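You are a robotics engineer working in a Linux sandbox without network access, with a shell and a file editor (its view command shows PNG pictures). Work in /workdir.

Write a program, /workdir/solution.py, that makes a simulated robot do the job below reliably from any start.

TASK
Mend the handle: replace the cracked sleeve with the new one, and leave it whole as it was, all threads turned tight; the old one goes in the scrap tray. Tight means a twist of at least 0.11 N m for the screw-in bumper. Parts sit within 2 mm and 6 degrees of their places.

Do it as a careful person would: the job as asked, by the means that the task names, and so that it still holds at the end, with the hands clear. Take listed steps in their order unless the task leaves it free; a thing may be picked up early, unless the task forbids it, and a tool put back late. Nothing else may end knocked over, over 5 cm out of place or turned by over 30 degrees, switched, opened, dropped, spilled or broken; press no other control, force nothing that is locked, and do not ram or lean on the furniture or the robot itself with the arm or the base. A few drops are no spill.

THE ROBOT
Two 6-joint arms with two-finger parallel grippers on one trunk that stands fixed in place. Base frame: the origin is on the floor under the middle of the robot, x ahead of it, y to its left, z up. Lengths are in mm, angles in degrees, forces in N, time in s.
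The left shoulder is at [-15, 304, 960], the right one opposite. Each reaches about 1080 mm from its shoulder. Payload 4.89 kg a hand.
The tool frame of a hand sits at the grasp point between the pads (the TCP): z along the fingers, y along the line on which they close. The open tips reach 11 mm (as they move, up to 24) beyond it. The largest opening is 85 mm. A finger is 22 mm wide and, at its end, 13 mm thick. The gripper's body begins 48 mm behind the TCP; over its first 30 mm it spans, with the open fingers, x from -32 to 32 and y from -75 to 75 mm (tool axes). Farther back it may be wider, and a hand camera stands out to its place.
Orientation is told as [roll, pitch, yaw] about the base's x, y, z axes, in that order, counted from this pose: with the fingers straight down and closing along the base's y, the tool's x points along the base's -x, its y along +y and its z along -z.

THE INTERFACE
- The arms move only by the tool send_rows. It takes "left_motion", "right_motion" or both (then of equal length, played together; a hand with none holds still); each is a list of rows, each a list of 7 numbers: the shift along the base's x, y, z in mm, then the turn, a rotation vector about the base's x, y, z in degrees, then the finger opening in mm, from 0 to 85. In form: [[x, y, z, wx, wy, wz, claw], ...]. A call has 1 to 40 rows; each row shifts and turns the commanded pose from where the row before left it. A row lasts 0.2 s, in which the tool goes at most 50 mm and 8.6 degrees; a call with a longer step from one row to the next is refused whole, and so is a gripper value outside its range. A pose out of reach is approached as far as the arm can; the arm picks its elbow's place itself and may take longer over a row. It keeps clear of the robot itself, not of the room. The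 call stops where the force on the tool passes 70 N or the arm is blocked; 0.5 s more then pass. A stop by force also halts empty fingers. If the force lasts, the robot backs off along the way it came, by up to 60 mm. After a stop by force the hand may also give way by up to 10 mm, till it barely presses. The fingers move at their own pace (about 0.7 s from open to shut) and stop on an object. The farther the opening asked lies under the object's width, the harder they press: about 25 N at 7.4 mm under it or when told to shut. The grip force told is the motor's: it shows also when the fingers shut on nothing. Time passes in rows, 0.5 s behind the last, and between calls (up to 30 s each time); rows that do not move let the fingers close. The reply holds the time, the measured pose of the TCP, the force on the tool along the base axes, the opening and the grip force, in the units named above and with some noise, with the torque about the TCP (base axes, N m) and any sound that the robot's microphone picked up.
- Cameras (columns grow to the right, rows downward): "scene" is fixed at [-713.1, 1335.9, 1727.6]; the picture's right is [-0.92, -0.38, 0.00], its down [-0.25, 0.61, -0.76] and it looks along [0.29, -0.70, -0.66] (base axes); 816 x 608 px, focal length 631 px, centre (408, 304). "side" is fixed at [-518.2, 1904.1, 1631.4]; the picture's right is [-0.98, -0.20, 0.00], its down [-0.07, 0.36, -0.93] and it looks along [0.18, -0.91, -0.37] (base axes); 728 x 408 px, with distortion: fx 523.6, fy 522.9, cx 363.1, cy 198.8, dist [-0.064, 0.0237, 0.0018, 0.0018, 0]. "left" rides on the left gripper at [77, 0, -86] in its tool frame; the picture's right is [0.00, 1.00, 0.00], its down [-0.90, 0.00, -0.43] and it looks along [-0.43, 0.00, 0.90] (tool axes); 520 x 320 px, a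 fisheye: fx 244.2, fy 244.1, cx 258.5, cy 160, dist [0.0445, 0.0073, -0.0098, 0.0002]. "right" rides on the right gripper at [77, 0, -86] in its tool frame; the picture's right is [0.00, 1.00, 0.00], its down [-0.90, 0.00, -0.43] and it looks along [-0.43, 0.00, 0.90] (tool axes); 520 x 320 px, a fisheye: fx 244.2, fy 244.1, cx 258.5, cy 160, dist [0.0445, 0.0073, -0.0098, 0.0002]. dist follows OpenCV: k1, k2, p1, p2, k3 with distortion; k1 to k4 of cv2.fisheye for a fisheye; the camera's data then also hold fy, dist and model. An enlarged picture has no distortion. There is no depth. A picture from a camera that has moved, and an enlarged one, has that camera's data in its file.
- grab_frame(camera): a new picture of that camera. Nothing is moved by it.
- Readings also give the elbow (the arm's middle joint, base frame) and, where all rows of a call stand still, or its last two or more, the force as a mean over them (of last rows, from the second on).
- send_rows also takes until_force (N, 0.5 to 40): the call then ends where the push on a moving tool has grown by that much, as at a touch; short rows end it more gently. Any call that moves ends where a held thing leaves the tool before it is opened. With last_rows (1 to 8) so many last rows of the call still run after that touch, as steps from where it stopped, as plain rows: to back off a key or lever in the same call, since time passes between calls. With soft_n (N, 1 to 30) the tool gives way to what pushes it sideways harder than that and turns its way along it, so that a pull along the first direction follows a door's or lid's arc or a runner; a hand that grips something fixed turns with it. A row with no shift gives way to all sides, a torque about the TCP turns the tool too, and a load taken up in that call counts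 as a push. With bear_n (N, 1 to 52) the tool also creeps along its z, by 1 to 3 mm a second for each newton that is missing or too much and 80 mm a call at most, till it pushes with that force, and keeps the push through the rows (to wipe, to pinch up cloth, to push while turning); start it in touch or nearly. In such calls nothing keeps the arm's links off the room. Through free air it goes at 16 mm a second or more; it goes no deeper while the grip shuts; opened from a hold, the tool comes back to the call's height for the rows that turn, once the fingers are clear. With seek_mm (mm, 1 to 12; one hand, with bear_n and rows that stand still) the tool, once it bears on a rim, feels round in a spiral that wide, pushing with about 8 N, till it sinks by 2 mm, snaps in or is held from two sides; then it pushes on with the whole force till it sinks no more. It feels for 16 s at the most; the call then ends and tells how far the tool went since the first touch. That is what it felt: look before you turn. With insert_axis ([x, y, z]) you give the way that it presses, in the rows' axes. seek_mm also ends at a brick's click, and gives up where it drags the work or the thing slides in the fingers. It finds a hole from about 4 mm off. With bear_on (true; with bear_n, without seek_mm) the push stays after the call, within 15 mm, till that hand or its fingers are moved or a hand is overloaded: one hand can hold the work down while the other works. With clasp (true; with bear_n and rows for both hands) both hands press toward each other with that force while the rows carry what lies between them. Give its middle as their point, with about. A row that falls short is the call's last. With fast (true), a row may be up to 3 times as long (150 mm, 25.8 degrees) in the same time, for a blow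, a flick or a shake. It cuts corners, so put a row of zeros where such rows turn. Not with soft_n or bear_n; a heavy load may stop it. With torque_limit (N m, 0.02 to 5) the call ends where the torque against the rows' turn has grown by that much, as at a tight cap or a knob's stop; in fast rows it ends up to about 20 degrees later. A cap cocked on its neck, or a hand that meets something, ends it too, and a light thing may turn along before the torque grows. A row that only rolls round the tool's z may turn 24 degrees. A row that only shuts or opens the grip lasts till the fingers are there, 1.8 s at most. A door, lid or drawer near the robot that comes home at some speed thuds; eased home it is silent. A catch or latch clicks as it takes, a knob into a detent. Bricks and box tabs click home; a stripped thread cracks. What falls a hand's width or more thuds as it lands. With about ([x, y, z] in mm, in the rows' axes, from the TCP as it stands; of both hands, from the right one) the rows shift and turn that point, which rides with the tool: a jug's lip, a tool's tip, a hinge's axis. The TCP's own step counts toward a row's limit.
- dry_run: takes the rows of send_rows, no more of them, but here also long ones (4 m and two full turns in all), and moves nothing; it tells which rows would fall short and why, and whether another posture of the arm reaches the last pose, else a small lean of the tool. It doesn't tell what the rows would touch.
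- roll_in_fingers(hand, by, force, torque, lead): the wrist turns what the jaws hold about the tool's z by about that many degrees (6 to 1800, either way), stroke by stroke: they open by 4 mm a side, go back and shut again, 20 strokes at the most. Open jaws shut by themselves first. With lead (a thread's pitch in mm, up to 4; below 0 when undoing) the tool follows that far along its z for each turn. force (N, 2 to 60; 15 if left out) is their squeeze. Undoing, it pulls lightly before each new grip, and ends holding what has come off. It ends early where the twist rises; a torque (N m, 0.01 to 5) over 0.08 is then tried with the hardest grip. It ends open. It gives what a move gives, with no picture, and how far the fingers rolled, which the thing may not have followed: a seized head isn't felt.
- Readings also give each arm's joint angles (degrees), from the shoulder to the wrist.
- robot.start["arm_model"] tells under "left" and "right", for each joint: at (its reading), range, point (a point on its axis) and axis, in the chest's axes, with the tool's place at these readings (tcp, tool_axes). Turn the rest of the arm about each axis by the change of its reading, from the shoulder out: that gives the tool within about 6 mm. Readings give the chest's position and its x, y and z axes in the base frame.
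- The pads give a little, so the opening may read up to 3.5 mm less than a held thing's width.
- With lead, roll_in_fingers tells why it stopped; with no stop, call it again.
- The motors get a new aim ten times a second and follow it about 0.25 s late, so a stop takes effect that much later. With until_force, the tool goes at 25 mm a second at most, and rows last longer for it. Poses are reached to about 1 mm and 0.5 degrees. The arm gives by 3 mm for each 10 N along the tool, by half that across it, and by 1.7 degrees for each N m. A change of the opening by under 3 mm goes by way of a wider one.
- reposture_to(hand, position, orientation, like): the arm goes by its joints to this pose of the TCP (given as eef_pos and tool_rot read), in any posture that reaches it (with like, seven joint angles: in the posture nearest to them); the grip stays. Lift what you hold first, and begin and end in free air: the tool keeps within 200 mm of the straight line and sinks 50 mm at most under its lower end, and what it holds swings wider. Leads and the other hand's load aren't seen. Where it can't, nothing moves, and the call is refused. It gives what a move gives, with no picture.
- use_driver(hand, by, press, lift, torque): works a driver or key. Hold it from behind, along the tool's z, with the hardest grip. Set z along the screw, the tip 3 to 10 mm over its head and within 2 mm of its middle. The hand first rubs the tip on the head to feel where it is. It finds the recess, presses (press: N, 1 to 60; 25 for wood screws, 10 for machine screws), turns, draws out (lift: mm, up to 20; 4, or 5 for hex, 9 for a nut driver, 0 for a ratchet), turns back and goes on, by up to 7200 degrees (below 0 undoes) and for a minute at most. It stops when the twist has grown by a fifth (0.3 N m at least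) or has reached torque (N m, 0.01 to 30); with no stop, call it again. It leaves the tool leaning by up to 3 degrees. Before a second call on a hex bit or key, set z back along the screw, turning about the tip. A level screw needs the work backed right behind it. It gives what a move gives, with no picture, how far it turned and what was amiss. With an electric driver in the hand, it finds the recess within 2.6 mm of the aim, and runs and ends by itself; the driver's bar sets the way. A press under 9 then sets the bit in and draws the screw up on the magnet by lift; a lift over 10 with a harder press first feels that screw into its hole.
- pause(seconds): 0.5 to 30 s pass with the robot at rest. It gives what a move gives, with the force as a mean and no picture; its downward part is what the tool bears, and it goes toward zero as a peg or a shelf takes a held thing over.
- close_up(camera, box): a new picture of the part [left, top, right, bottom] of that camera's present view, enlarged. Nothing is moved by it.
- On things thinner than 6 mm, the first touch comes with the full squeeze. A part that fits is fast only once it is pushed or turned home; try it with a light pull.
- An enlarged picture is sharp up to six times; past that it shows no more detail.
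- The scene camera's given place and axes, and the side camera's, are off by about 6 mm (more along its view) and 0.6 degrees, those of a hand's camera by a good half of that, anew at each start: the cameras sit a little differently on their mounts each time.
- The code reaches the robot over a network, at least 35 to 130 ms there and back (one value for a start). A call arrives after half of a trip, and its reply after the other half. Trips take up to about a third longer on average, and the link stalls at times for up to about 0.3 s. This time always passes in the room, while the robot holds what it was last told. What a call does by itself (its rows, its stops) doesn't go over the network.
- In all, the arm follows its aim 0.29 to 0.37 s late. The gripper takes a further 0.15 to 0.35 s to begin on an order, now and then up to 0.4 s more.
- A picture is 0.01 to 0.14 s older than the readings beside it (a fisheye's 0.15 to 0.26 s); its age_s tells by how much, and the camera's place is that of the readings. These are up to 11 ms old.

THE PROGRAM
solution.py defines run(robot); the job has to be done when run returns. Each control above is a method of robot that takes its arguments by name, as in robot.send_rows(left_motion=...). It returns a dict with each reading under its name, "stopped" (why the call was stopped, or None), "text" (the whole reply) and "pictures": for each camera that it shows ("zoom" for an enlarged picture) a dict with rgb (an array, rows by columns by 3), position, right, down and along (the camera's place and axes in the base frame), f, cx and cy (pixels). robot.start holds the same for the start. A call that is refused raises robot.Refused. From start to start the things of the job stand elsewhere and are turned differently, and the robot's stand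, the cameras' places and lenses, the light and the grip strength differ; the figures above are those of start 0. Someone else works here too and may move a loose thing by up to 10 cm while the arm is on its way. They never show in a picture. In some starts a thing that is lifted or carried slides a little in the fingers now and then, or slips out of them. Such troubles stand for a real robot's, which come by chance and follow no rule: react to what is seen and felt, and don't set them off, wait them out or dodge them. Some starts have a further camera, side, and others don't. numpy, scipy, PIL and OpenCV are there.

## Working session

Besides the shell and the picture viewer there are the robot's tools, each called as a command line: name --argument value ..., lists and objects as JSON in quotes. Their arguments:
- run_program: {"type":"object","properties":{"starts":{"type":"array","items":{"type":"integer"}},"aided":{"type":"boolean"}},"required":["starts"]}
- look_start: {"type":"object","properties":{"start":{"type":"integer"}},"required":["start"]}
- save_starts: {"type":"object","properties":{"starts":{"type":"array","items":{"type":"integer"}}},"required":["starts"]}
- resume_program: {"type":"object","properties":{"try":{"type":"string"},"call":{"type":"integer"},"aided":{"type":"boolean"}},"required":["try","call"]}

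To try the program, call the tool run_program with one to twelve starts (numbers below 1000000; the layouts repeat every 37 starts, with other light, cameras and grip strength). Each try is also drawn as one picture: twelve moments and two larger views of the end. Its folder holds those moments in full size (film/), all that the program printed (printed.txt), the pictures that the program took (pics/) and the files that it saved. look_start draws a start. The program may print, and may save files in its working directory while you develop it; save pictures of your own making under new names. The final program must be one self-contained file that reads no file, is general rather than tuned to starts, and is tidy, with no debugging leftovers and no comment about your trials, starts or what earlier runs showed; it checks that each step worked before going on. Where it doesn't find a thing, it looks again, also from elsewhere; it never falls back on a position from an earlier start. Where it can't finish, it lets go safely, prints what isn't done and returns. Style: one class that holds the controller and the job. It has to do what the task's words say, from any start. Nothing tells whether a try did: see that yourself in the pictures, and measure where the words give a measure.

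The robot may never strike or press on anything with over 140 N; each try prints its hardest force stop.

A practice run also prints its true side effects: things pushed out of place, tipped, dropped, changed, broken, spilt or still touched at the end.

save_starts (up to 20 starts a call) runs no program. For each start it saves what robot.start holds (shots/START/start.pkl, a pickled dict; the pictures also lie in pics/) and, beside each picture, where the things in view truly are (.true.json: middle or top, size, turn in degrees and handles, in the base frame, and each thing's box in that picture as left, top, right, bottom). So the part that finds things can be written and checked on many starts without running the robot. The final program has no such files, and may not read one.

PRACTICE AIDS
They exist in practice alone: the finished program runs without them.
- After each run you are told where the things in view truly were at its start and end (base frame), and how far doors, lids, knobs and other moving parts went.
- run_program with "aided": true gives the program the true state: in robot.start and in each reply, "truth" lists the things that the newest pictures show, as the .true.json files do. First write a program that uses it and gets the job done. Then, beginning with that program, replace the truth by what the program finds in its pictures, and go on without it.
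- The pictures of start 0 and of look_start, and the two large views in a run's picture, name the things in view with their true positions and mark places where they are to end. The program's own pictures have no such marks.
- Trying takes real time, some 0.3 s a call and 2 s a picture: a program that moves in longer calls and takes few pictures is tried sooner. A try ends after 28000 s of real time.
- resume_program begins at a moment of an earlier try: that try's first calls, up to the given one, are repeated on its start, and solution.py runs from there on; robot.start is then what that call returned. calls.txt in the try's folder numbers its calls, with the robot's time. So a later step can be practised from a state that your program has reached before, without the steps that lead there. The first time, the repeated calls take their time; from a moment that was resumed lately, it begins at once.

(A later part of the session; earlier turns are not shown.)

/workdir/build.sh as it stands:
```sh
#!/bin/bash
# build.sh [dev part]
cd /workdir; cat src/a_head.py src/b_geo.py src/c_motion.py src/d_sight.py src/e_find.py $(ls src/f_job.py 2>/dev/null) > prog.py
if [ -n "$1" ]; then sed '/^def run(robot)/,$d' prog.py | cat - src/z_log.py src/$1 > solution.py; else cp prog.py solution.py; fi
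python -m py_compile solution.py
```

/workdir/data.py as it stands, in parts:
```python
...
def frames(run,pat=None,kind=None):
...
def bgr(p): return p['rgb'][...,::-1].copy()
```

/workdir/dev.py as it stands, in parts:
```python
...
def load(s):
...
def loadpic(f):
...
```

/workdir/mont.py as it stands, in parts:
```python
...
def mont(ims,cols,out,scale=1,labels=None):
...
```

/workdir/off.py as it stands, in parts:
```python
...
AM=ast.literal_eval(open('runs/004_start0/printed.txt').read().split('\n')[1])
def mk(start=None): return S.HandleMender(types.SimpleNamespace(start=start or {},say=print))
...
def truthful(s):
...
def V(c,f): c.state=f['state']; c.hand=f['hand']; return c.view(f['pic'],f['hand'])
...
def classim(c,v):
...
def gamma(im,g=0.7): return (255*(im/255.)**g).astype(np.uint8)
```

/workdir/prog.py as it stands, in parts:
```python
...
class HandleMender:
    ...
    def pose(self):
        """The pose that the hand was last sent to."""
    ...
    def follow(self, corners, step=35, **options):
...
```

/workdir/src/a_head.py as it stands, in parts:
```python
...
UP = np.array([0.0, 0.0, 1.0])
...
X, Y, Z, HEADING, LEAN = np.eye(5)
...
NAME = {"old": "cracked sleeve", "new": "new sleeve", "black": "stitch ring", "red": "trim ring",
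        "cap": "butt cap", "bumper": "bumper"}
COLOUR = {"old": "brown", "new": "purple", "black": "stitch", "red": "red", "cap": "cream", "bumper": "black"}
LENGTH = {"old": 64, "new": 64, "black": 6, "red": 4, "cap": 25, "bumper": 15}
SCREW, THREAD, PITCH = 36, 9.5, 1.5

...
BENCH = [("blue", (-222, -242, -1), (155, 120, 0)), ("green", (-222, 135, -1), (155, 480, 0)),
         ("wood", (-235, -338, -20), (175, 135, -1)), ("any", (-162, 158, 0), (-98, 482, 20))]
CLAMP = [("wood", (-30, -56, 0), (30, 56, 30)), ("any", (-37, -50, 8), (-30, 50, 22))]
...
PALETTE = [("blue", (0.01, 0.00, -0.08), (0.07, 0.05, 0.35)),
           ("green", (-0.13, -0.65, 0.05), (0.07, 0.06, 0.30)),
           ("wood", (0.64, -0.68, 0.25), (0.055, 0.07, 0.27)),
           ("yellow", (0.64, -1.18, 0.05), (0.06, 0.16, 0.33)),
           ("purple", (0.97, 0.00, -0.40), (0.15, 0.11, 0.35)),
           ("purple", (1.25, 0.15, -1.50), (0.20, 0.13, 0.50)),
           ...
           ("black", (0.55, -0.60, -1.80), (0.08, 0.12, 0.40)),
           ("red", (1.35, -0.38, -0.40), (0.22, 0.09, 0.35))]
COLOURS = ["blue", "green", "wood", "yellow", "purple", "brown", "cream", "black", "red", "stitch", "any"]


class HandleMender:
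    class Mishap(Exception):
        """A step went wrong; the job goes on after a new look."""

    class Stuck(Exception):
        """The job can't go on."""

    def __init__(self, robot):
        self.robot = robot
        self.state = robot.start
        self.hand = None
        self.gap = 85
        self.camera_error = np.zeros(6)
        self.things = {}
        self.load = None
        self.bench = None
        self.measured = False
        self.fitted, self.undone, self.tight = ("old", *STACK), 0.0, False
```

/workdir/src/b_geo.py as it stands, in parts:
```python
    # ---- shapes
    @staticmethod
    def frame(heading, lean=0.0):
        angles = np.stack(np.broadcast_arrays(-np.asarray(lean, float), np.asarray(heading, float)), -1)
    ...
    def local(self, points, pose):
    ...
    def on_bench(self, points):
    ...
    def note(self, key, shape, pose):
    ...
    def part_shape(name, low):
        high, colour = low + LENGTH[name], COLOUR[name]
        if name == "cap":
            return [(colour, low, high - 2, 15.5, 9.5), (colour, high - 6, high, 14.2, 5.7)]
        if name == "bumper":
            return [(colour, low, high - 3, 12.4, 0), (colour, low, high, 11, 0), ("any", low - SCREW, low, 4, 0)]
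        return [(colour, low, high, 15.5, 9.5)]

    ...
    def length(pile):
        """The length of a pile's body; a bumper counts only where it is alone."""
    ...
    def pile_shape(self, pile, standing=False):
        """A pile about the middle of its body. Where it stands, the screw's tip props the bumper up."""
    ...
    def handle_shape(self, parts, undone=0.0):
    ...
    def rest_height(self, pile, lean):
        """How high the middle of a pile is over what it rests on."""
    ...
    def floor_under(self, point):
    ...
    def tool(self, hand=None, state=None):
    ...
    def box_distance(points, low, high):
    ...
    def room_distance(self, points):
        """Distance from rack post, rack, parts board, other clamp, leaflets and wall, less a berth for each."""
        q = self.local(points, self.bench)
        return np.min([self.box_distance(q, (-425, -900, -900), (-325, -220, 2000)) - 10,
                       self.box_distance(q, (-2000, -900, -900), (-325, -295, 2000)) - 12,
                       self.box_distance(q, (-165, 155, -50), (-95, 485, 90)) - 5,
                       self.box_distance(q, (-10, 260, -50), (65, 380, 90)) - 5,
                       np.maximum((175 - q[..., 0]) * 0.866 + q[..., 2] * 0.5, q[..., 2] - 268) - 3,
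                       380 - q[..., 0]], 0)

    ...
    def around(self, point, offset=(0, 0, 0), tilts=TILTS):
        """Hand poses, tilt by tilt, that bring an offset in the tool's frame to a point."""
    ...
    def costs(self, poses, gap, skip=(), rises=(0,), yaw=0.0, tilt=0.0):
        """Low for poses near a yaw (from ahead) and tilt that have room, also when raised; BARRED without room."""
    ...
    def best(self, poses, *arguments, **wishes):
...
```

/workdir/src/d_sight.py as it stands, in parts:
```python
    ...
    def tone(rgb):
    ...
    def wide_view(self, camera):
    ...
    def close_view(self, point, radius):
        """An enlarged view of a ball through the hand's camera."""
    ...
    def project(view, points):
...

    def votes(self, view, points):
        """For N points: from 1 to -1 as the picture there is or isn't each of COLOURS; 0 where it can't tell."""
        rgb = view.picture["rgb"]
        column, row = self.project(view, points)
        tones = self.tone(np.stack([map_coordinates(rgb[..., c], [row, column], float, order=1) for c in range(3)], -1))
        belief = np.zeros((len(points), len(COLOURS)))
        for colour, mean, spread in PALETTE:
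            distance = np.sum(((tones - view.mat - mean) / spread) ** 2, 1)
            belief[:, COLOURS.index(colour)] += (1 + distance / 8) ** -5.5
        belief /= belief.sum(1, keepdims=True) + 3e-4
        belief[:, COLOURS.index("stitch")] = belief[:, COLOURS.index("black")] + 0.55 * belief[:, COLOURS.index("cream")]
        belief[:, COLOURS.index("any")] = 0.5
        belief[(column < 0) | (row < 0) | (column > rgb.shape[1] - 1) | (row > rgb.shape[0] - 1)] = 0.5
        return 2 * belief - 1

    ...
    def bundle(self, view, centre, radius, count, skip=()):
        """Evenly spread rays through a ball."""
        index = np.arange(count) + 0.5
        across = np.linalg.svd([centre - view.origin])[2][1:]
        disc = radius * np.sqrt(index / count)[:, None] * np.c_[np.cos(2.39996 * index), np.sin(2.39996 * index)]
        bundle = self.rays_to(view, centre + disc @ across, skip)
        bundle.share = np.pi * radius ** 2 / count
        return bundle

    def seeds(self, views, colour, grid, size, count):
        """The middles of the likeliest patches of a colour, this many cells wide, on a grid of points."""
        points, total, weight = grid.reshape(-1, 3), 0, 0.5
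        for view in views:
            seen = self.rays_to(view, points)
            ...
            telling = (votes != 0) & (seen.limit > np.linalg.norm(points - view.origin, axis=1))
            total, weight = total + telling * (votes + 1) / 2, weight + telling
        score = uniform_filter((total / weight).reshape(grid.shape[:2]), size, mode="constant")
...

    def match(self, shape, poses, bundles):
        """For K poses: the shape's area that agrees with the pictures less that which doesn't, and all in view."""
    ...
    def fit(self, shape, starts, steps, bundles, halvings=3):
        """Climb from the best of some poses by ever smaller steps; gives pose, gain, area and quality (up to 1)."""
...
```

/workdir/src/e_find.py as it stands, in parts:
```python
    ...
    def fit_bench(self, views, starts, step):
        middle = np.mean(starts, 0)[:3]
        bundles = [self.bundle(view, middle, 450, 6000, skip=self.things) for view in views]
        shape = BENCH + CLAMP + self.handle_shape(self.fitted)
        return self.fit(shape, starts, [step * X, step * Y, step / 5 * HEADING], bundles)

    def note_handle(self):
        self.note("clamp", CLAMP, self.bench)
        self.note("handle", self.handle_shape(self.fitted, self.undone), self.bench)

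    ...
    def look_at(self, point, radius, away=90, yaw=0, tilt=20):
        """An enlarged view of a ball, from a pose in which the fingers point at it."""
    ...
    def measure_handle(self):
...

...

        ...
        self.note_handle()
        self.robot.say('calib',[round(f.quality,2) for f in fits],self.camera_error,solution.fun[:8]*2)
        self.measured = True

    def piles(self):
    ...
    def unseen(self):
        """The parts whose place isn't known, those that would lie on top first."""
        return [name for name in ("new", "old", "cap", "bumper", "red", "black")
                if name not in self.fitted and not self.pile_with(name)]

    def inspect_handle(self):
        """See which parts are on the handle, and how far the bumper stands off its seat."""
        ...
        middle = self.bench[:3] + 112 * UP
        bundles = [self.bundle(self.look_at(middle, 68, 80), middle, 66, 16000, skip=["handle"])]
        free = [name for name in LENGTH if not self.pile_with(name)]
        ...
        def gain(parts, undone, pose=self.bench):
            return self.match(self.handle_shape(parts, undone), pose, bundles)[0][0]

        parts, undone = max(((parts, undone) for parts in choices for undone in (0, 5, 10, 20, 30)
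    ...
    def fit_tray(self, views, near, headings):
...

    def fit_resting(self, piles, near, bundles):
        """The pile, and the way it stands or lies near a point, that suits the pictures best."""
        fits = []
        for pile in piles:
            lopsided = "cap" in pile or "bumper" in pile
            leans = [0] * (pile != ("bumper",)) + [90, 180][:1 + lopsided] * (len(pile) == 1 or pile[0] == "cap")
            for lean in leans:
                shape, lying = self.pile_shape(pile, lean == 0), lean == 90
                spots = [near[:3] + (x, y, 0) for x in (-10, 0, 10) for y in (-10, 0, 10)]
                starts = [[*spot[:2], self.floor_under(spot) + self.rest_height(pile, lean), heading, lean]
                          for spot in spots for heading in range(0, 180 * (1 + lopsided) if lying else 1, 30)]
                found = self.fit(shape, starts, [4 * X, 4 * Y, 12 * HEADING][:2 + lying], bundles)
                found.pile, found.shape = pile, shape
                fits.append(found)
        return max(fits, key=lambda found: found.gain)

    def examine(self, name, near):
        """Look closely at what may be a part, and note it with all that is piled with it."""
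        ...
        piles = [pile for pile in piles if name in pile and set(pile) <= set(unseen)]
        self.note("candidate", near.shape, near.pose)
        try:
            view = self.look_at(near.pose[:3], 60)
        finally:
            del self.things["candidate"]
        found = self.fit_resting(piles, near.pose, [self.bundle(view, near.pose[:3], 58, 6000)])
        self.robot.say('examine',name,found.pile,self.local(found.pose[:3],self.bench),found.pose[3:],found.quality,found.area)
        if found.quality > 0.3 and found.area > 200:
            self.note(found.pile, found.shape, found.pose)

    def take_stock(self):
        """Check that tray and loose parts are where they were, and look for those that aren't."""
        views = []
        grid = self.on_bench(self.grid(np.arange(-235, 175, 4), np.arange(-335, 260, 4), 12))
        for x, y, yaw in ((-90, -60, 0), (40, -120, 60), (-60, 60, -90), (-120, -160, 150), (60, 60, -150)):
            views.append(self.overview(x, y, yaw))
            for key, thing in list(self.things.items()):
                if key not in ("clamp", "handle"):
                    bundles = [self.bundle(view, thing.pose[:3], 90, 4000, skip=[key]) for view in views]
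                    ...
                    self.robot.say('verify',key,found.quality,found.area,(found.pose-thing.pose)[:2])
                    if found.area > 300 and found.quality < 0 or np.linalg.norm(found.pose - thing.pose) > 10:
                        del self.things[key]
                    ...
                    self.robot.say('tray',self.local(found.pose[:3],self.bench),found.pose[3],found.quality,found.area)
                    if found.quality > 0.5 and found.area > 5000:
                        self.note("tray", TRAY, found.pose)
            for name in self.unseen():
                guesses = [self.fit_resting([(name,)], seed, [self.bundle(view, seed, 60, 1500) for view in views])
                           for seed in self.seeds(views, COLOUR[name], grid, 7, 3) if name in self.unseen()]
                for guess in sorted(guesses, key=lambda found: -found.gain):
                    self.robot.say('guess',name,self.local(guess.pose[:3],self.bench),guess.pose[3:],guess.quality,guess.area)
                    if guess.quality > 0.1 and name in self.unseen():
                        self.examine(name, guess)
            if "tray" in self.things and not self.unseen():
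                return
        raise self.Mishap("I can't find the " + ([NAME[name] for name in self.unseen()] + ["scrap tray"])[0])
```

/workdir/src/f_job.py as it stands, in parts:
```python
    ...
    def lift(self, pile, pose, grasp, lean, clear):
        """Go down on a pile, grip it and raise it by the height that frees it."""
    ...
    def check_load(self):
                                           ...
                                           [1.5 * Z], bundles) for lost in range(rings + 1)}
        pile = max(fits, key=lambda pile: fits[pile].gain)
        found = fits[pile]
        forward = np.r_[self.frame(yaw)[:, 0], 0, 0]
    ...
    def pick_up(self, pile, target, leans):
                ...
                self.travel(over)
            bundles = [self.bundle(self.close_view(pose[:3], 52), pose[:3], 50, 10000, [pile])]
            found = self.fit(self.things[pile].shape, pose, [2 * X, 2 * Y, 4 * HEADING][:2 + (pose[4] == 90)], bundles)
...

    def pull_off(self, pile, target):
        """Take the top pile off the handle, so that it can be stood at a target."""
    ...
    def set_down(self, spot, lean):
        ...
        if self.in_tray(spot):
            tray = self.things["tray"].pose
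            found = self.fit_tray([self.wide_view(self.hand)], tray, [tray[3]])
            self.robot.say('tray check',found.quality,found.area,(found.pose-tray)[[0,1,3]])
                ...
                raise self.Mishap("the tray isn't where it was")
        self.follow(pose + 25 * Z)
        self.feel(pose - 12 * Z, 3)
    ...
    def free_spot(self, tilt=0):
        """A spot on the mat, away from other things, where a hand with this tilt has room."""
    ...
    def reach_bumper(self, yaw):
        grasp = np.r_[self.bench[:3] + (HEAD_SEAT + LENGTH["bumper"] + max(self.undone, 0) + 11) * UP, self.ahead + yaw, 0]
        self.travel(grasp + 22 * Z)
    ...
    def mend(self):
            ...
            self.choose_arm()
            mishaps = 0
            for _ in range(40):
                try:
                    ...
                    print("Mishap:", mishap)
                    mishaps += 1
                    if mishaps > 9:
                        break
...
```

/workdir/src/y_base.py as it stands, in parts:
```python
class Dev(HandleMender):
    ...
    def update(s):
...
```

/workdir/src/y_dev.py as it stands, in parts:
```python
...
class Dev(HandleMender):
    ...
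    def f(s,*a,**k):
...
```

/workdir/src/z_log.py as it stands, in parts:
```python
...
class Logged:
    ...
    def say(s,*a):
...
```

```bash
cd /workdir && cat > ed.py <<'EOF'
def rep(f,a,b):
    p='src/'+f; s=open(p).read(); assert s.count(a)==1,(f,s.count(a),a[:60]); open(p,'w').write(s.replace(a,b))
def between(f,a,b,new):
    p='src/'+f; s=open(p).read(); i=s.index(a); j=s.index(b,i+1) if b else len(s); open(p,'w').write(s[:i]+new+s[j:])
EOF
python - <<'EOF'
from ed import *
rep('a_head.py','"bumper": 15}','"bumper": 14}')
rep('a_head.py','''(175, 135, -1)), ("any", (-162, 158, 0), (-98, 482, 20))]''','''(175, 135, -1))]
OTHER_WORK = [("any", (-167, 153, 0), (-93, 487, 90)), ("any", (-12, 258, 0), (67, 382, 90))]''')
rep('a_head.py','''           ("red", (1.35, -0.38, -0.40), (0.22, 0.09, 0.35))]''','''           ("red", (1.35, -0.38, -0.40), (0.22, 0.09, 0.35)),
           ("red", (1.25, -0.22, -0.90), (0.15, 0.06, 0.35))]''')
rep('a_head.py','SCREW, THREAD, PITCH = 36, 9.5, 1.5','SCREW, THREAD, PITCH, STITCHES = 36, 9.5, 1.5, 16')
rep('a_head.py',"        self.measured = False\n","        self.measured = False\n        self.mishaps = 0\n")
rep('b_geo.py','(colour, high - 6, high, 14.2, 5.7)','(colour, high - 6, high, 14.7, 5.7)')
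rep('b_geo.py','(colour, low, high - 3, 12.4, 0), (colour, low, high, 11, 0)','(colour, low, high - 2.5, 12.4, 0), (colour, low, high, 11.5, 0)')
rep('b_geo.py','''                       self.box_distance(q, (-165, 155, -50), (-95, 485, 90)) - 5,
                       self.box_distance(q, (-10, 260, -50), (65, 380, 90)) - 5,
''','')
rep('b_geo.py','rack, parts board, other clamp, leaflets','rack, leaflets')
between('d_sight.py','    def votes(','    @staticmethod\n    def cast','''    def tones_at(self, view, points):
        """The tones, relative to the mat's, that a picture shows at N points; NaN beyond its edge."""
        rgb, (column, row) = view.picture["rgb"], self.project(view, points)
        shown = [map_coordinates(rgb[..., c], [row, column], float, order=1, cval=np.nan) for c in range(3)]
        return self.tone(np.transpose(shown)) - view.mat

    def votes(self, view, points):
        """For N points: from 1 to -1 as the picture there is or isn't each of COLOURS; 0 where it can't tell."""
        tones = self.tones_at(view, points)
        likely = dict.fromkeys(COLOURS, 0)
        for colour, mean, spread in PALETTE:
            likely[colour] += (1 + np.sum(((tones - mean) / spread) ** 2, 1) / 8) ** -5.5
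        total = sum(likely.values()) + 3e-4
        likely["stitch"] = likely["black"] + 0.55 * likely["cream"] + 0.5 * likely["purple"]
        likely["any"] = total / 2
        return np.nan_to_num(2 * np.transpose([likely[colour] / total for colour in COLOURS]) - 1)

    def ring_credit(self, view, shape, pose):
        """Rings are too thin to tell by their area: this credits those of a shape that show their red or stitches."""
        axes, credit = self.frame(*pose[3:]), 0
        x, y, _ = (view.origin - pose[:3]) @ axes
        turn = np.radians(np.linspace(-40, 40, 36))
        arc = 15.5 * np.c_[np.cos(turn + np.arctan2(y, x)), np.sin(turn + np.arctan2(y, x)), 0 * turn]
        for colour, low, high, *_ in shape:
            if colour in ("red", "stitch"):
                lines = [pose[:3] + (arc + z * UP) @ axes.T for z in (low + high) / 2 + np.linspace(-2, 2, 5)]
                if colour == "red":
                    shown = any(np.median(self.votes(view, line)[:, COLOURS.index("red")]) > 0 for line in lines)
                else:
                    bright = np.array([self.tones_at(view, line)[:, 2] for line in lines])
                    ripple = 2 * np.abs((bright - bright.mean(1, keepdims=True)) @ np.exp(1j * STITCHES * turn)) / len(turn)
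                    shown = np.any(ripple > 0.35)
                credit += 150 if shown else -600
        return credit

''')
rep('d_sight.py','''        bundle.share = np.pi * radius ** 2 / count
''','''        bundle.view, bundle.share = view, np.pi * radius ** 2 / count
''')
rep('e_find.py','shape = BENCH + CLAMP + self','shape = BENCH + OTHER_WORK + CLAMP + self')
rep('e_find.py','''        self.note("clamp", CLAMP, self.bench)
''','''        self.note("fixtures", CLAMP + OTHER_WORK, self.bench)
''')
rep('e_find.py','''("new", "old", "cap", "bumper", "red", "black")''','''("new", "old", "cap", "red", "black", "bumper")''')
rep('e_find.py','''            return self.match(self.handle_shape(parts, undone), pose, bundles)[0][0]
''','''            shape = self.handle_shape(parts, undone)
            return self.match(shape, pose, bundles)[0][0] + self.ring_credit(bundles[0].view, shape, pose)
''')
rep('e_find.py','''    def fit_resting(self, piles, near, bundles):
        """The pile, and the way it stands or lies near a point, that suits the pictures best."""
        fits = []
        for pile in piles:
            lopsided = "cap" in pile or "bumper" in pile
            leans = [0] * (pile != ("bumper",)) + [90, 180][:1 + lopsided] * (len(pile) == 1 or pile[0] == "cap")
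            for lean in leans:
                shape, lying = self.pile_shape(pile, lean == 0), lean == 90
                spots = [near[:3] + (x, y, 0) for x in (-10, 0, 10) for y in (-10, 0, 10)]
                starts = [[*spot[:2], self.floor_under(spot) + self.rest_height(pile, lean), heading, lean]
                          for spot in spots for heading in range(0, 180 * (1 + lopsided) if lying else 1, 30)]
                found = self.fit(shape, starts, [4 * X, 4 * Y, 12 * HEADING][:2 + lying], bundles)
                found.pile, found.shape = pile, shape
                fits.append(found)
        return max(fits, key=lambda found: found.gain)
''','''    def resting_fits(self, pile, near, bundles):
        """The best fit for each way in which a pile can stand or lie near a point."""
        lopsided = "cap" in pile or "bumper" in pile
        for lean in [0] * (pile != ("bumper",)) + [90, 180][:1 + lopsided] * (len(pile) == 1 or pile[0] == "cap"):
            shape, lying = self.pile_shape(pile, lean == 0), lean == 90
            spots = [near[:3] + (x, y, 0) for x in (-10, 0, 10) for y in (-10, 0, 10)]
            starts = [[*spot[:2], self.floor_under(spot) + self.rest_height(pile, lean), heading, lean]
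                      for spot in spots for heading in range(0, 180 * (1 + lopsided) if lying else 1, 30)]
            found = self.fit(shape, starts, [4 * X, 4 * Y, 12 * HEADING][:2 + lying], bundles)
            found.pile, found.shape = pile, shape
            yield found
''')
between('e_find.py','        self.note("candidate"','    def take_stock','''        self.note("candidate", near.shape, near.pose)
        try:
            view = self.look_at(near.pose[:3], 60, yaw=self.new_side())
        except self.Mishap:
            return
        finally:
            del self.things["candidate"]
        bundles = [self.bundle(view, near.pose[:3], 58, 6000)]
        fits = [found for pile in piles for found in self.resting_fits(pile, near.pose, bundles)]
        for found in fits:
            found.gain += self.ring_credit(view, found.shape, found.pose)
        found = max(fits, key=lambda found: found.gain)
        self.robot.say('examine',name,found.pile,self.local(found.pose[:3],self.bench),found.pose[3:],found.gain,found.area)
        if found.gain > 0.3 * found.area and found.area > 200:
            self.note(found.pile, found.shape, found.pose)

''')
rep('e_find.py','''    def inspect_handle(self):''','''    def new_side(self):
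        """A yaw to look from, another after each mishap."""
        return (0, 50, -50, 100, -100)[self.mishaps % 5]

    def inspect_handle(self):''')
rep('e_find.py','self.look_at(middle, 68, 80)','self.look_at(middle, 68, 80, self.new_side())')
rep('e_find.py','np.arange(-235, 175, 4), np.arange(-335, 260, 4), 12)','np.arange(-224, 165, 4), np.arange(-325, 260, 4), 10)')
rep('e_find.py','("clamp", "handle")','("fixtures", "handle")')
rep('e_find.py','''                guesses = [self.fit_resting([(name,)], seed, [self.bundle(view, seed, 60, 1500) for view in views])
                           for seed in self.seeds(views, COLOUR[name], grid, 7, 3) if name in self.unseen()]
                for guess in sorted(guesses, key=lambda found: -found.gain):
                    self.robot.say('guess',name,self.local(guess.pose[:3],self.bench),guess.pose[3:],guess.quality,guess.area)
                    if guess.quality > 0.1 and name in self.unseen():
                        self.examine(name, guess)
''','''                for seed in self.seeds(views, COLOUR[name], grid, 7, 3):
                    if name in self.unseen():
                        bundles = [self.bundle(view, seed, 60, 1500) for view in views]
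                        guess = max(self.resting_fits((name,), seed, bundles), key=lambda found: found.gain)
                        self.robot.say('guess',name,self.local(guess.pose[:3],self.bench),guess.pose[3:],guess.quality,guess.area)
                        if guess.quality > 0.1:
                            self.examine(name, guess)
''')
rep('e_find.py','''        raise self.Mishap("I can't find the " + ([NAME[name] for name in self.unseen()] + ["scrap tray"])[0])''','''        missing = [NAME[name] for name in self.unseen()] + ["scrap tray"]
        for pile in self.piles():
            del self.things[pile]
        raise self.Mishap(f"the {missing[0]} is not to be seen")''')
rep('f_job.py','''        pile = max(fits, key=lambda pile: fits[pile].gain)
''','''        pile = max(fits, key=lambda pile: fits[pile].gain + self.ring_credit(bundles[0].view, self.pile_shape(pile), fits[pile].pose))
''')
rep('f_job.py','max(self.undone, 0) + 11)','max(self.undone, 0) + 12)')
rep('f_job.py','''            mishaps = 0
''','')
rep('f_job.py','''                    mishaps += 1
                    if mishaps > 9:''','''                    self.mishaps += 1
                    if self.mishaps > 9:''')
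rep('e_find.py','[round(f.quality,2) for f in fits]','np.array([f.quality for f in fits])')
EOF
./build.sh y_dev.py; sed -i 's/np.float64//' /dev/null; python t9.py | tr '|' '\n' | sed 's/np.float64//' | awk '{printf "%s ",$0} NR%5==0{print ""}' | head -3
```

```text
0 [ 4.  -1.   0.6] [(0.32)] 3.9   1 [-11.09  -0.53   0.6 ] [(0.55)] 3.4   2 [ 2.  -4.  -0.6] [(0.36)] 3.8   3 [4.56 0.11 0.6 ] [(0.38)] 3.4   4 [-9.15  4.11  0.6 ] [(0.46)] 3.2  
 5 [ 2.2  -0.24  0.6 ] [(0.59)] 3.0   6 [-2.   9.   1.2] [(0.43)] 2.7   7 [-4.44  9.11  1.2 ] [(0.47)] 3.1   8 [-9.44  9.11  0.  ] [(0.49)] 3.5   9 [-2.44  5.11  0.6 ] [(0.6)] 3.8  
 10 [-1.09  7.47  0.6 ] [(0.57)] 3.5   11 [-3.44  5.11  0.6 ] [(0.53)] 3.7   12 [3. 2. 0.] [(0.39)] 3.1   13 [-3.44  0.82  0.  ] [(0.43)] 3.6   14 [-1.   6.   0.6] [(0.59)] 3.4  sed: couldn't edit /dev/null: not a regular file
```

run_program --starts '[1,2,7,27]' --aided true

```text
start 1: the program ran to its end; ended at 442 s after 185 calls; force stops 0; side effects: none; picture: runs/017_start1/film.png
truly, at the start (base frame, mm): sleeve middle [852.0, 138.0, 772.0], turned -81.0 degrees; cream butt cap middle [844.0, 264.0, 872.0], turned -45.0 degrees; screw-in bumper middle [844.0, 264.0, 875.0], turned -45.0 degrees; cracked sleeve middle [844.0, 264.0, 818.0], turned -45.0 degrees; scrap tray top [964.0, 186.0, 744.0], turned -45.0 degrees; nickel joint pin middle [583.0, 341.0, 788.0], turned -45.0 degrees; cream joint collar middle [468.0, 455.0, 766.0], turned -45.0 degrees; black joint ring middle [506.0, 417.0, 760.0], turned -45.0 degrees; brass joint ring middle [544.0, 379.0, 760.0], turned -45.0 degrees; red joint protector middle [621.0, 303.0, 774.0], turned -45.0 degrees; joint parts board middle [525.0, 398.0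, 755.0], turned -45.0 degrees; purple stitch ring middle [430.0, 494.0, 761.0], turned -45.0 degrees
truly, at the end (base frame, mm): sleeve middle [844.0, 264.0, 818.0], turned -80.0 degrees; black stitch ring middle [844.0, 264.0, 853.0], turned -45.0 degrees; red trim ring middle [844.0, 264.0, 858.0], turned -45.0 degrees; cream butt cap middle [844.0, 264.0, 872.0], turned -45.0 degrees; screw-in bumper middle [844.0, 264.0, 875.0], turned 173.0 degrees; cracked sleeve middle [967.0, 186.0, 776.0], turned -45.0 degrees; scrap tray top [964.0, 186.0, 744.0], turned -45.0 degrees; scrap tray middle [964.0, 186.0, 754.0], turned -45.0 degrees; red joint protector middle [621.0, 303.0, 774.0], turned -45.0 degrees; nickel joint pin middle [583.0, 341.0, 788.0], turned -45.0 degrees; handle leaflet middle [1104.0, 370.0, 873.0], turned -47.0 degrees; brass joint ring middle [544.0, 379.0, 760.0], turned -45.0 degrees
The handle is mended and the cracked sleeve is in the tray.

start 2: the program ran to its end; ended at 455 s after 187 calls; force stops 0; side effects: none; picture: runs/017_start2/film.png
truly, at the start (base frame, mm): sleeve middle [926.0, -356.0, 772.0], turned 112.0 degrees; cream butt cap middle [783.0, -310.0, 872.0], turned -90.0 degrees; screw-in bumper middle [783.0, -310.0, 875.0], turned -90.0 degrees; cracked sleeve middle [783.0, -310.0, 818.0], turned -90.0 degrees; scrap tray top [697.0, -398.0, 744.0], turned -50.0 degrees
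truly, at the end (base frame, mm): sleeve middle [783.0, -310.0, 818.0], turned 111.0 degrees; black stitch ring middle [783.0, -310.0, 853.0], turned -89.0 degrees; red trim ring middle [783.0, -310.0, 858.0], turned -89.0 degrees; cream butt cap middle [783.0, -310.0, 872.0], turned -89.0 degrees; screw-in bumper middle [783.0, -310.0, 875.0], turned 68.0 degrees; cracked sleeve middle [698.0, -397.0, 776.0], turned -45.0 degrees; scrap tray top [697.0, -398.0, 744.0], turned -50.0 degrees; scrap tray middle [697.0, -398.0, 754.0], turned -50.0 degrees; red joint protector middle [653.0, -125.0, 774.0], turned -90.0 degrees; nickel joint pin middle [653.0, -71.0, 788.0], turned -90.0 degrees; handle leaflet middle [1089.0, -416.0, 873.0], turned -87.0 degrees; brass joint ring middle [653.0, -17.0, 760.0], turned -90.0 degrees; joint parts board middle [653.0, 10.0, 755.0], turned -90.0 degrees
The handle is mended and the cracked sleeve is in the tray.

start 7: the program ran to its end; ended at 229 s after 114 calls; force stops 0; side effects: butt cracked is still touched; picture: runs/017_start7/film.png
truly, at the start (base frame, mm): sleeve middle [1045.0, 297.0, 772.0], turned 123.0 degrees; cream butt cap middle [879.0, 299.0, 872.0], turned -45.0 degrees; screw-in bumper middle [879.0, 299.0, 875.0], turned -45.0 degrees; cracked sleeve middle [879.0, 299.0, 818.0], turned -45.0 degrees; scrap tray top [882.0, 76.0, 744.0], turned 120.0 degrees; cream joint collar middle [503.0, 491.0, 766.0], turned -45.0 degrees; black joint ring middle [542.0, 453.0, 760.0], turned -45.0 degrees; nickel joint pin middle [618.0, 376.0, 788.0], turned -45.0 degrees; purple stitch ring middle [465.0, 529.0, 761.0], turned -45.0 degrees; brass joint ring middle [580.0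, 414.0, 760.0], turned -45.0 degrees; joint parts board middle [561.0, 433.0, 755.0], turned -45.0 degrees; red joint protector middle [656.0, 338.0, 774.0], turned -45.0 degrees; blue chalk box middle [402.0, 628.0, 751.0], turned -37.0 degrees
truly, at the end (base frame, mm): sleeve middle [1045.0, 297.0, 772.0], turned 123.0 degrees; black stitch ring middle [794.0, 213.0, 743.0], turned -44.0 degrees; red trim ring middle [794.0, 213.0, 748.0], turned -44.0 degrees; cream butt cap middle [794.0, 213.0, 762.0], turned -44.0 degrees; screw-in bumper middle [794.0, 214.0, 766.0], turned -165.0 degrees; cracked sleeve middle [877.0, 74.0, 965.0], turned -43.0 degrees; scrap tray top [882.0, 76.0, 744.0], turned 120.0 degrees; scrap tray middle [882.0, 76.0, 754.0], turned 120.0 degrees; red joint protector middle [656.0, 338.0, 774.0], turned -45.0 degrees; nickel joint pin middle [618.0, 376.0, 788.0], turned -45.0 degrees
Mishap: the tray isn't where it was
Mishap: there is no room for the hand
Mishap: there is no room for the hand
Mishap: there is no room for the hand
Mishap: there is no room for the hand
Mishap: there is no room for the hand
Mishap: there is no room for the hand
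Mishap: there is no room for the hand
Mishap: there is no room for the hand
Mishap: there is no room for the hand
Not done: too much has gone wrong

start 27: the program ran to its end; ended at 404 s after 154 calls; force stops 0; side effects: none; picture: runs/017_start27/film.png
truly, at the start (base frame, mm): sleeve middle [599.0, -501.0, 772.0], turned -175.0 degrees; black stitch ring middle [733.0, -360.0, 853.0], turned -90.0 degrees; cream butt cap middle [733.0, -360.0, 872.0], turned -90.0 degrees; screw-in bumper middle [733.0, -360.0, 875.0], turned -90.0 degrees; cracked sleeve middle [733.0, -360.0, 818.0], turned -90.0 degrees; scrap tray top [583.0, -367.0, 744.0], turned 111.0 degrees; nickel joint pin middle [603.0, -121.0, 788.0], turned -90.0 degrees; black joint ring middle [603.0, -13.0, 760.0], turned -90.0 degrees; brass joint ring middle [603.0, -67.0, 760.0], turned -90.0 degrees; cream joint collar middle [603.0, 41.0, 766.0], turned -90.0 degrees; red joint protector middle [603.0, -175.0, 774.0], turned -90.0 degrees; joint parts board middle [603.0, -40.0, 755.0], turned -90.0 degrees; purple stitch ring middle [603.0, 95.0, 761.0], turned -90.0 degrees; scrap tray middle [583.0, -367.0, 754.0], turned 111.0 degrees; blue chalk box middle [628.0, 210.0, 751.0], turned -82.0 degrees
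truly, at the end (base frame, mm): sleeve middle [544.0, -563.0, 772.0], turned -176.0 degrees; black stitch ring middle [733.0, -360.0, 853.0], turned -90.0 degrees; cream butt cap middle [733.0, -360.0, 872.0], turned -90.0 degrees; screw-in bumper middle [733.0, -360.0, 875.0], turned -90.0 degrees; cracked sleeve middle [733.0, -360.0, 818.0], turned -90.0 degrees; scrap tray top [583.0, -367.0, 744.0], turned 111.0 degrees; nickel joint pin middle [603.0, -121.0, 788.0], turned -90.0 degrees; handle leaflet middle [995.0, -467.0, 873.0], turned -93.0 degrees; red joint protector middle [603.0, -175.0, 774.0], turned -90.0 degrees; black joint ring middle [603.0, -13.0, 760.0], turned -90.0 degrees; brass joint ring middle [603.0, -67.0, 760.0], turned -90.0 degrees; cream joint collar middle [603.0, 41.0, 766.0], turned -90.0 degrees; scrap tray middle [583.0, -367.0, 754.0], turned 111.0 degrees; joint parts board middle [603.0, -40.0, 755.0], turned -90.0 degrees; purple stitch ring middle [603.0, 95.0, 761.0], turned -90.0 degrees; pin joint leaflet middle [1017.0, -25.0, 873.0], turned -90.0 degrees
Mishap: the scrap tray is not to be seen
Mishap: the scrap tray is not to be seen
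Mishap: the scrap tray is not to be seen
Mishap: the scrap tray is not to be seen
Mishap: the scrap tray is not to be seen
Mishap: the scrap tray is not to be seen
Mishap: the scrap tray is not to be seen
Mishap: the scrap tray is not to be seen
Mishap: the scrap tray is not to be seen
Mishap: the scrap tray is not to be seen
Not done: too much has gone wrong
```

```bash
cd /workdir
for s in 1 2; do python showlog.py 017_start$s XXX | grep -E 'ERR|inspect|hover|tray check' | cut -c1-120; done; python showlog.py 017_start7 XXX | grep -E 'tray|MISHAP' | cut -c1-150 | head -7;  python showlog.py 017_start27 XXX | cut -c1-150 | head -18
```

```text
  # 10 ERR handle [-0.75, -0.84]
  # 12 inspect ('old', 'black', 'red', 'cap', 'bumper') -1.0 0.79 [-1.5, 1.0]
  # 71 ERR load black before [0.56, 0.56, 0.8] after [0.56, 0.57, 3.05] tilt 0
  # 73 ERR load black before [0.46, -1.22, 1.25] after [0.46, -1.22, 1.25] tilt 0
  # 80 inspect ('old',) 0 0.57 [-0.5, 0.5]
  # 92 ERR load old before [0.1, -0.61, -0.83] after [0.23, -0.61, -0.09] tilt 1
  # 94 ERR load old before [-0.46, -0.17, 1.55] after [-0.65, -0.17, 0.45] tilt 1
  # 95 tray check 0.33 14333.52 [-4.0, 0.0, -1.0]
  # 102 inspect () 0 0.25 [-1.25, 1.75]
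  # 107 hover ('new',) 0.97 1635.2 [1.25, -0.25, 0.0] [-0.48, 0.0]
  # 115 ERR load new before [0.98, -0.3, -0.41] after [0.97, -0.3, -0.78] tilt 0
  # 117 ERR load new before [-0.76, -0.42, -1.28] after [-0.75, -0.43, 1.72] tilt 0
  # 124 inspect ('new',) 0 0.58 [-0.25, 1.0]
  # 129 hover ('black', 'red', 'cap', 'bumper') 0.79 1357.17 [0.0, -0.5, 0.0] [-0.48, 0.0]
  # 136 ERR load black before [0.96, -0.42, 0.7] after [0.96, -0.42, 0.88] tilt 0
  # 138 ERR load black before [1.46, -0.61, 2.08] after [1.45, -0.61, 0.02] tilt 0
  # 148 inspect ('new', 'black', 'red', 'cap', 'bumper') 9.5 0.84 [0.5, 1.75]
  # 183 inspect ('new', 'black', 'red', 'cap', 'bumper') -0.75 0.83 [-0.25, -0.75]
  # 10 ERR handle [-0.57, -0.41]
  # 12 inspect ('old', 'black', 'red', 'cap', 'bumper') -2.0 0.73 [0.75, -0.25]
  # 72 ERR load black before [0.39, 0.42, 1.7] after [0.39, 0.42, 0.39] tilt 1
  # 74 ERR load black before [1.67, -0.24, -0.51] after [1.67, -0.24, -3.33] tilt 1
  # 81 inspect ('old',) 0 0.45 [1.5, 0.25]
  # 91 ERR load old before [1.69, -0.79, 1.59] after [3.85, -0.8, -6.57] tilt 0
  # 93 ERR load old before [4.55, 0.58, -6.49] after [6.11, 0.55, -12.28] tilt 0
  # 94 tray check 0.2 9547.5 [1.0, 2.0, 1.0]
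  # 101 inspect () 0 0.07 [4.75, 1.0]
  # 106 hover ('new',) 0.81 1639.91 [-0.75, 0.5, 0.0] [-2.74, 0.0]
  # 114 ERR load new before [0.9, -0.42, 0.6] after [0.91, -0.39, -3.15] tilt 0
  # 116 ERR load new before [-0.2, -0.65, -2.55] after [-0.21, -0.66, 0.26] tilt 0
  # 125 inspect ('new',) 0 0.27 [3.5, 0.0]
  # 130 hover ('black', 'red', 'cap', 'bumper') 0.58 1349.31 [0.5, -1.0, 0.0] [-2.74, 0.0]
  # 137 ERR load black before [1.35, 0.75, 0.3] after [1.35, 0.74, -0.45] tilt 0
  # 139 ERR load black before [0.73, 0.08, -1.95] after [0.73, 0.08, 0.86] tilt 0
  # 154 inspect ('new', 'black', 'red', 'cap', 'bumper') 8.0 0.58 [-0.25, 0.0]
  # 185 inspect ('new', 'black', 'red', 'cap', 'bumper') -1.25 0.6 [1.75, 0.0]
  # 14 tray [-159.49, -161.2, 0.0] 121.0 0.6 13204.51
  # 79 verify tray 0.55 13690.43 [-1.0, -1.0]
  # 96 tray check 0.15 9216.16 [23.0, 9.0, 4.0]
  # 96 MISHAP set_down the tray isn't where it was tcp [-160.0, -162.0, 98.0] 30.6 new[116, -119, 32]/0 old[-159, -161, 78]/0 black[-120, 0, 3]/0 red[
  # 98 MISHAP set_down there is no room for the hand tcp [-160.0, -160.0, 116.0] 30.6 new[116, -119, 32]/0 old[-159, -161, 97]/0 black[-120, 0, 3]/0 r
  # 100 MISHAP set_down there is no room for the hand tcp [-159.0, -160.0, 137.0] 30.6 new[116, -119, 32]/0 old[-159, -160, 116]/0 black[-120, 0, 3]/0
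  # 102 MISHAP set_down there is no room for the hand tcp [-159.0, -162.0, 157.0] 30.6 new[116, -119, 32]/0 old[-159, -161, 137]/0 black[-120, 0, 3]/0
  # 10 calib [0.77, 0.58, 0.65, 0.56] [-3.08, -1.31, 0.18, -0.03, -0.19, 0.01] [-2.61, -0.75, 1.42, 2.41, 0.57, 0.14, 0.3, -1.39]
  # 10 ERR handle [-1.21, -0.52]
  # 12 inspect ('old', 'black', 'red', 'cap', 'bumper') -1.25 0.77 [2.75, 0.25]
  # 14 tray [-152.04, -9.04, 0.0] 109.0 -0.41 11523.26
  # 14 guess new [-133.58, -142.01, 32.0] [0.0, 0.0] 0.97 1628.6
  # 16 examine new ('new',) [-179.22, -211.25, 15.5] [87.0, 90.0] 769.24 831.37
  # 18 verify ('new',) -0.99 2003.94 [6.0, -14.0]
  # 18 tray [-150.99, -9.99, 0.0] 110.0 -0.17 24200.08
  # 18 guess new [-133.12, -141.48, 32.0] [0.0, 0.0] -0.02 3287.36
  # 18 guess new [98.21, -272.63, 32.0] [0.0, 0.0] 0.0 0.0
  # 20 tray [-151.01, -7.97, 0.0] 109.0 0.15 37318.68
  # 20 guess new [-183.61, -239.25, 32.0] [0.0, 0.0] 0.0 0.0
  # 20 guess new [98.21, -272.63, 32.0] [0.0, 0.0] 0.0 0.0
  # 20 guess new [193.7, 169.32, 15.5] [150.0, 90.0] 0.0 0.0
  # 22 tray [-151.01, -7.97, 0.0] 109.0 0.14 46522.57
  # 22 guess new [-188.61, -199.42, 32.0] [0.0, 0.0] -0.01 4033.8
  # 22 guess new [-198.28, -206.83, 32.0] [0.0, 0.0] 0.47 376.99
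  # 24 examine new ('new',) [-187.29, -204.77, 32.0] [0.0, 0.0] 1910.57 2161.22
```

```bash
cd /workdir && cat > t12.py <<'EOF'
from off import *
ims=[]; c=mk()
fs=frames('017_start7','set_down','f')[:1]+frames('017_start27','take_stock','f')[:2]
for f in fs: ims.append(gamma(bgr(f['pic'])))
for f in fs: ims.append(classim(c,V(c,f)))
mont(ims,3,'v/a.png',0.9)
EOF
python t12.py
```

```text
(no output)
```

View /workdir/v/a.png

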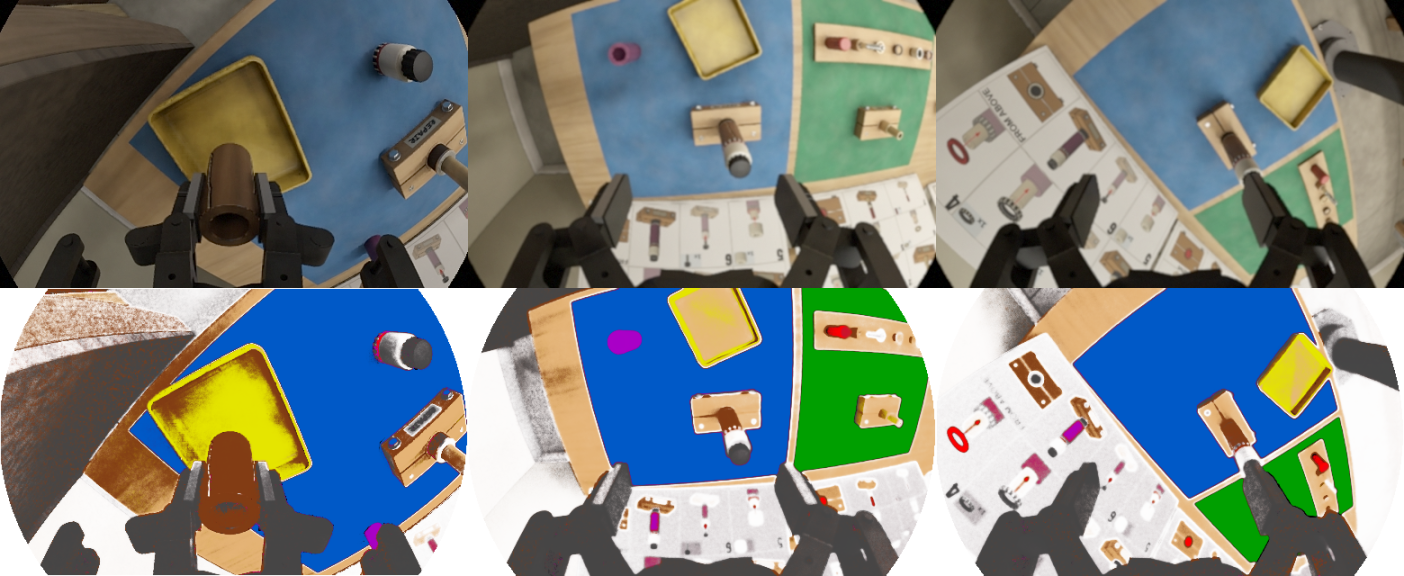

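```bash
cd /workdir && python - <<'EOF'
from ed import *
between('a_head.py','COLOURS = [','\n\nclass HandleMender','''COLOURS = ["blue", "green", "wood", "yellow", "purple", "brown", "cream", "black", "red", "stitch", "any"]
# What a colour may look like in shade or glare, and how far that counts for it.
ALIKE = {"yellow": {"wood": 0.5, "brown": 0.5}, "wood": {"cream": 0.5, "brown": 0.5, "yellow": 0.5},
         "brown": {"wood": 0.35, "black": 0.2, "red": 0.3}, "cream": {"wood": 0.4, "black": 0.3},
         "black": {"brown": 0.4, "purple": 0.3}, "stitch": {"black": 1, "cream": 0.55, "purple": 0.5},
         "any": dict.fromkeys(COLOURS, 0.5)}
''')
between('d_sight.py','        likely["stitch"] =','    def ring_credit','''        beliefs = [likely[colour] + sum(share * likely[other] for other, share in ALIKE.get(colour, {}).items())
                   for colour in COLOURS]
        votes = np.nan_to_num(2 * np.transpose(beliefs / total) - 1)
        votes[:, COLOURS.index("any")] = 0
        return votes

''')
rep('a_head.py','''"purple": 0.5},
         "any": dict.fromkeys(COLOURS, 0.5)}''','''"purple": 0.5}}''')
rep('d_sight.py','total + telling * (votes + 1) / 2,','total + telling * np.maximum(votes, 0),')
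rep('e_find.py','''    def resting_fits(''','''    def check_tray(self):
        """With the load over the tray: make sure that the tray is still there."""
        view, tray, (tcp, axes) = self.wide_view(self.hand), self.things["tray"].pose, self.tool()
        yaw, tilt = self.pose()[3:]
        view.blocks.append((self.pile_shape(self.load.pile), tcp + axes @ self.load.offset, self.frame(yaw, tilt + self.load.lean)))
        found = self.fit_tray([view], tray, [tray[3]])
        self.robot.say('tray check',found.quality,found.area,(found.pose-tray)[[0,1,3]])
        if np.linalg.norm(found.pose[:2] - tray[:2]) > 15 or found.quality < 0:
            del self.things["tray"]
            raise self.Mishap("the tray isn't where it was")

    def check_pile(self, pile):
        """With the hand over a pile: measure its place anew; gives how far that is from the known one."""
        thing = self.things[pile]
        bundles = [self.bundle(self.close_view(thing.pose[:3], 52), thing.pose[:3], 50, 10000, [pile])]
        found = self.fit(thing.shape, thing.pose, [2 * X, 2 * Y, 4 * HEADING][:2 + (thing.pose[4] == 90)], bundles)
        self.robot.say('hover',pile,found.quality,found.area,(found.pose-thing.pose)[[0,1,3]],self.pose()[3:])
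        if found.quality < 0.3:
            del self.things[pile]
            raise self.Mishap(f"the {NAME[pile[0]]} isn't where it was")
        thing.pose, shift = found.pose, found.pose - thing.pose
        return shift

    def resting_fits(''')
rep('e_find.py','found.quality > 0.5 and found.area > 5000','found.quality > 0.15 and found.area > 5000')
rep('e_find.py','found.area > 300 and found.quality < 0 or','found.area > 300 and found.quality < 0.05 or')
between('f_job.py','            tray = self.things["tray"].pose\n','        self.follow(pose + 25 * Z)','            self.check_tray()\n')
between('f_job.py','            bundles = [self.bundle(self.close_view(pose[:3], 52)','    def pull_off','''            shift = self.check_pile(pile)
            if np.linalg.norm(shift) < 8:
                self.lift(pile, pose + shift, grasp + shift, lean, 45)
                return new_lean
        raise self.Mishap(f"the {NAME[pile[0]]} isn't where it was")

''')
EOF
cat >> src/y_dev.py <<'EOF'
import pickle,copy
SNAPS=[]
def recorded(name):
    inner=getattr(Dev,name)
    def f(s,*a):
        d={k:v for k,v in s.__dict__.items() if k!='robot'}; d['state']={k:v for k,v in s.state.items() if k not in('pictures','truth','arm_model','text')}
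        SNAPS.append(pickle.dumps((name,s.robot.n,d,a))); pickle.dump(SNAPS,open('snaps.pkl','wb'))
        return inner(s,*a)
    setattr(Dev,name,f)
for n in('measure_handle','inspect_handle','take_stock','examine','check_load','check_tray','check_pile','set_down','pick_up'): recorded(n)
EOF
cat >> off.py <<'EOF'
TN={'new':'sleeve','old':'cracked sleeve','black':'black stitch ring','red':'red trim ring','cap':'cream butt cap','bumper':'screw-in bumper'}
class Fake:
    Refused=KeyError
    def __init__(s,run):
        s.fs=frames(run); L=json.loads(open(f'runs/{run}/log.jsonl').readline()); s.hand=s.fs[0]['hand']
        s.start={**L,'arm_model':AM,'pictures':{h:loadpic(f'runs/{run}/pics/000_{h}.png') for h in('left','right')}}; s.said=[]
    def say(s,*a): s.said.append(' '.join(str(np.round(x,2).tolist()) if isinstance(x,(np.ndarray,float,np.floating)) else str(x) for x in a))
    def pic(s,key,zoom):
        s.f=f=next(f for f in s.fs if f['n']>s.n and f['zoom']==zoom); s.n=f['n']; s.c.state=f['state']; s.used.append(f); return {'pictures':{key:f['pic']}}
    def grab_frame(s,camera): return s.pic(camera,False)
    def close_up(s,camera,box): return s.pic('zoom',True)
    def tr(s,n): return np.array(s.f['truth'][TN[n]]['centre'],float)
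def snaps(run,*names):
    r=Fake(run)
    for b in pickle.load(open(f'runs/{run}/snaps.pkl','rb')):
        name,n,d,a=pickle.loads(b)
        if name in names:
            c=S.HandleMender(r); c.__dict__.update(d); r.c,r.n,r.said,r.used=c,n,[],[]; c.travel=lambda *a:None; c.set_gap=lambda *a:None; yield name,n,c,a,r
def runs(pat): return sorted((os.path.basename(p) for p in glob.glob('runs/'+pat) if os.path.exists(p+'/snaps.pkl')),key=lambda r:(r[:3],int(r.split('start')[1])))
def middle(c,r,pile): return r.tr('cap')-[0,0,(c.length(pile)-25)/2] if 'cap' in pile else r.tr(pile[0])
EOF
./build.sh y_dev.py; python showlog.py 017_start7 XXX | grep -E 'load' | tail -4 | cut -c1-150; cat > t15.py <<'EOF'
from off import *
c=truthful(7); del c.things['tray']; c.note(S.STACK,c.pile_shape(S.STACK,True),[*c.on_bench([-120,0,17.5]),0,0]); c.note_handle()
c.load=types.SimpleNamespace(pile=('old',),offset=np.array([0,0,20.]),lean=0); c.gap=22
sp=c.free_spot(); print(c.local(sp,c.bench)); print(c.costs(c.around(sp+10*S.UP,tilts=[0]),50,rises=(0,60)).min()); c.load=None; print(c.local(c.free_spot(),c.bench))
EOF
python t15.py
```

```text
  # 93 load ('old',) [1029] 0.7 -0.75 loose 1082.33 5.0 [-9.5, -2.5]
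  # 93 ERR load old before [-1.01, -1.02, -0.71] after [-1.01, -1.02, 0.04] tilt 0
  # 95 load ('old',) [1098] 0.82 3.75 loose 1113.67 2.5 [1.25, -2.0]
  # 95 ERR load old before [0.18, -1.1, 1.24] after [0.18, -1.08, -2.51] tilt 0
[120.  -0.  25.]
1074.0
[120.  20.  25.]
```

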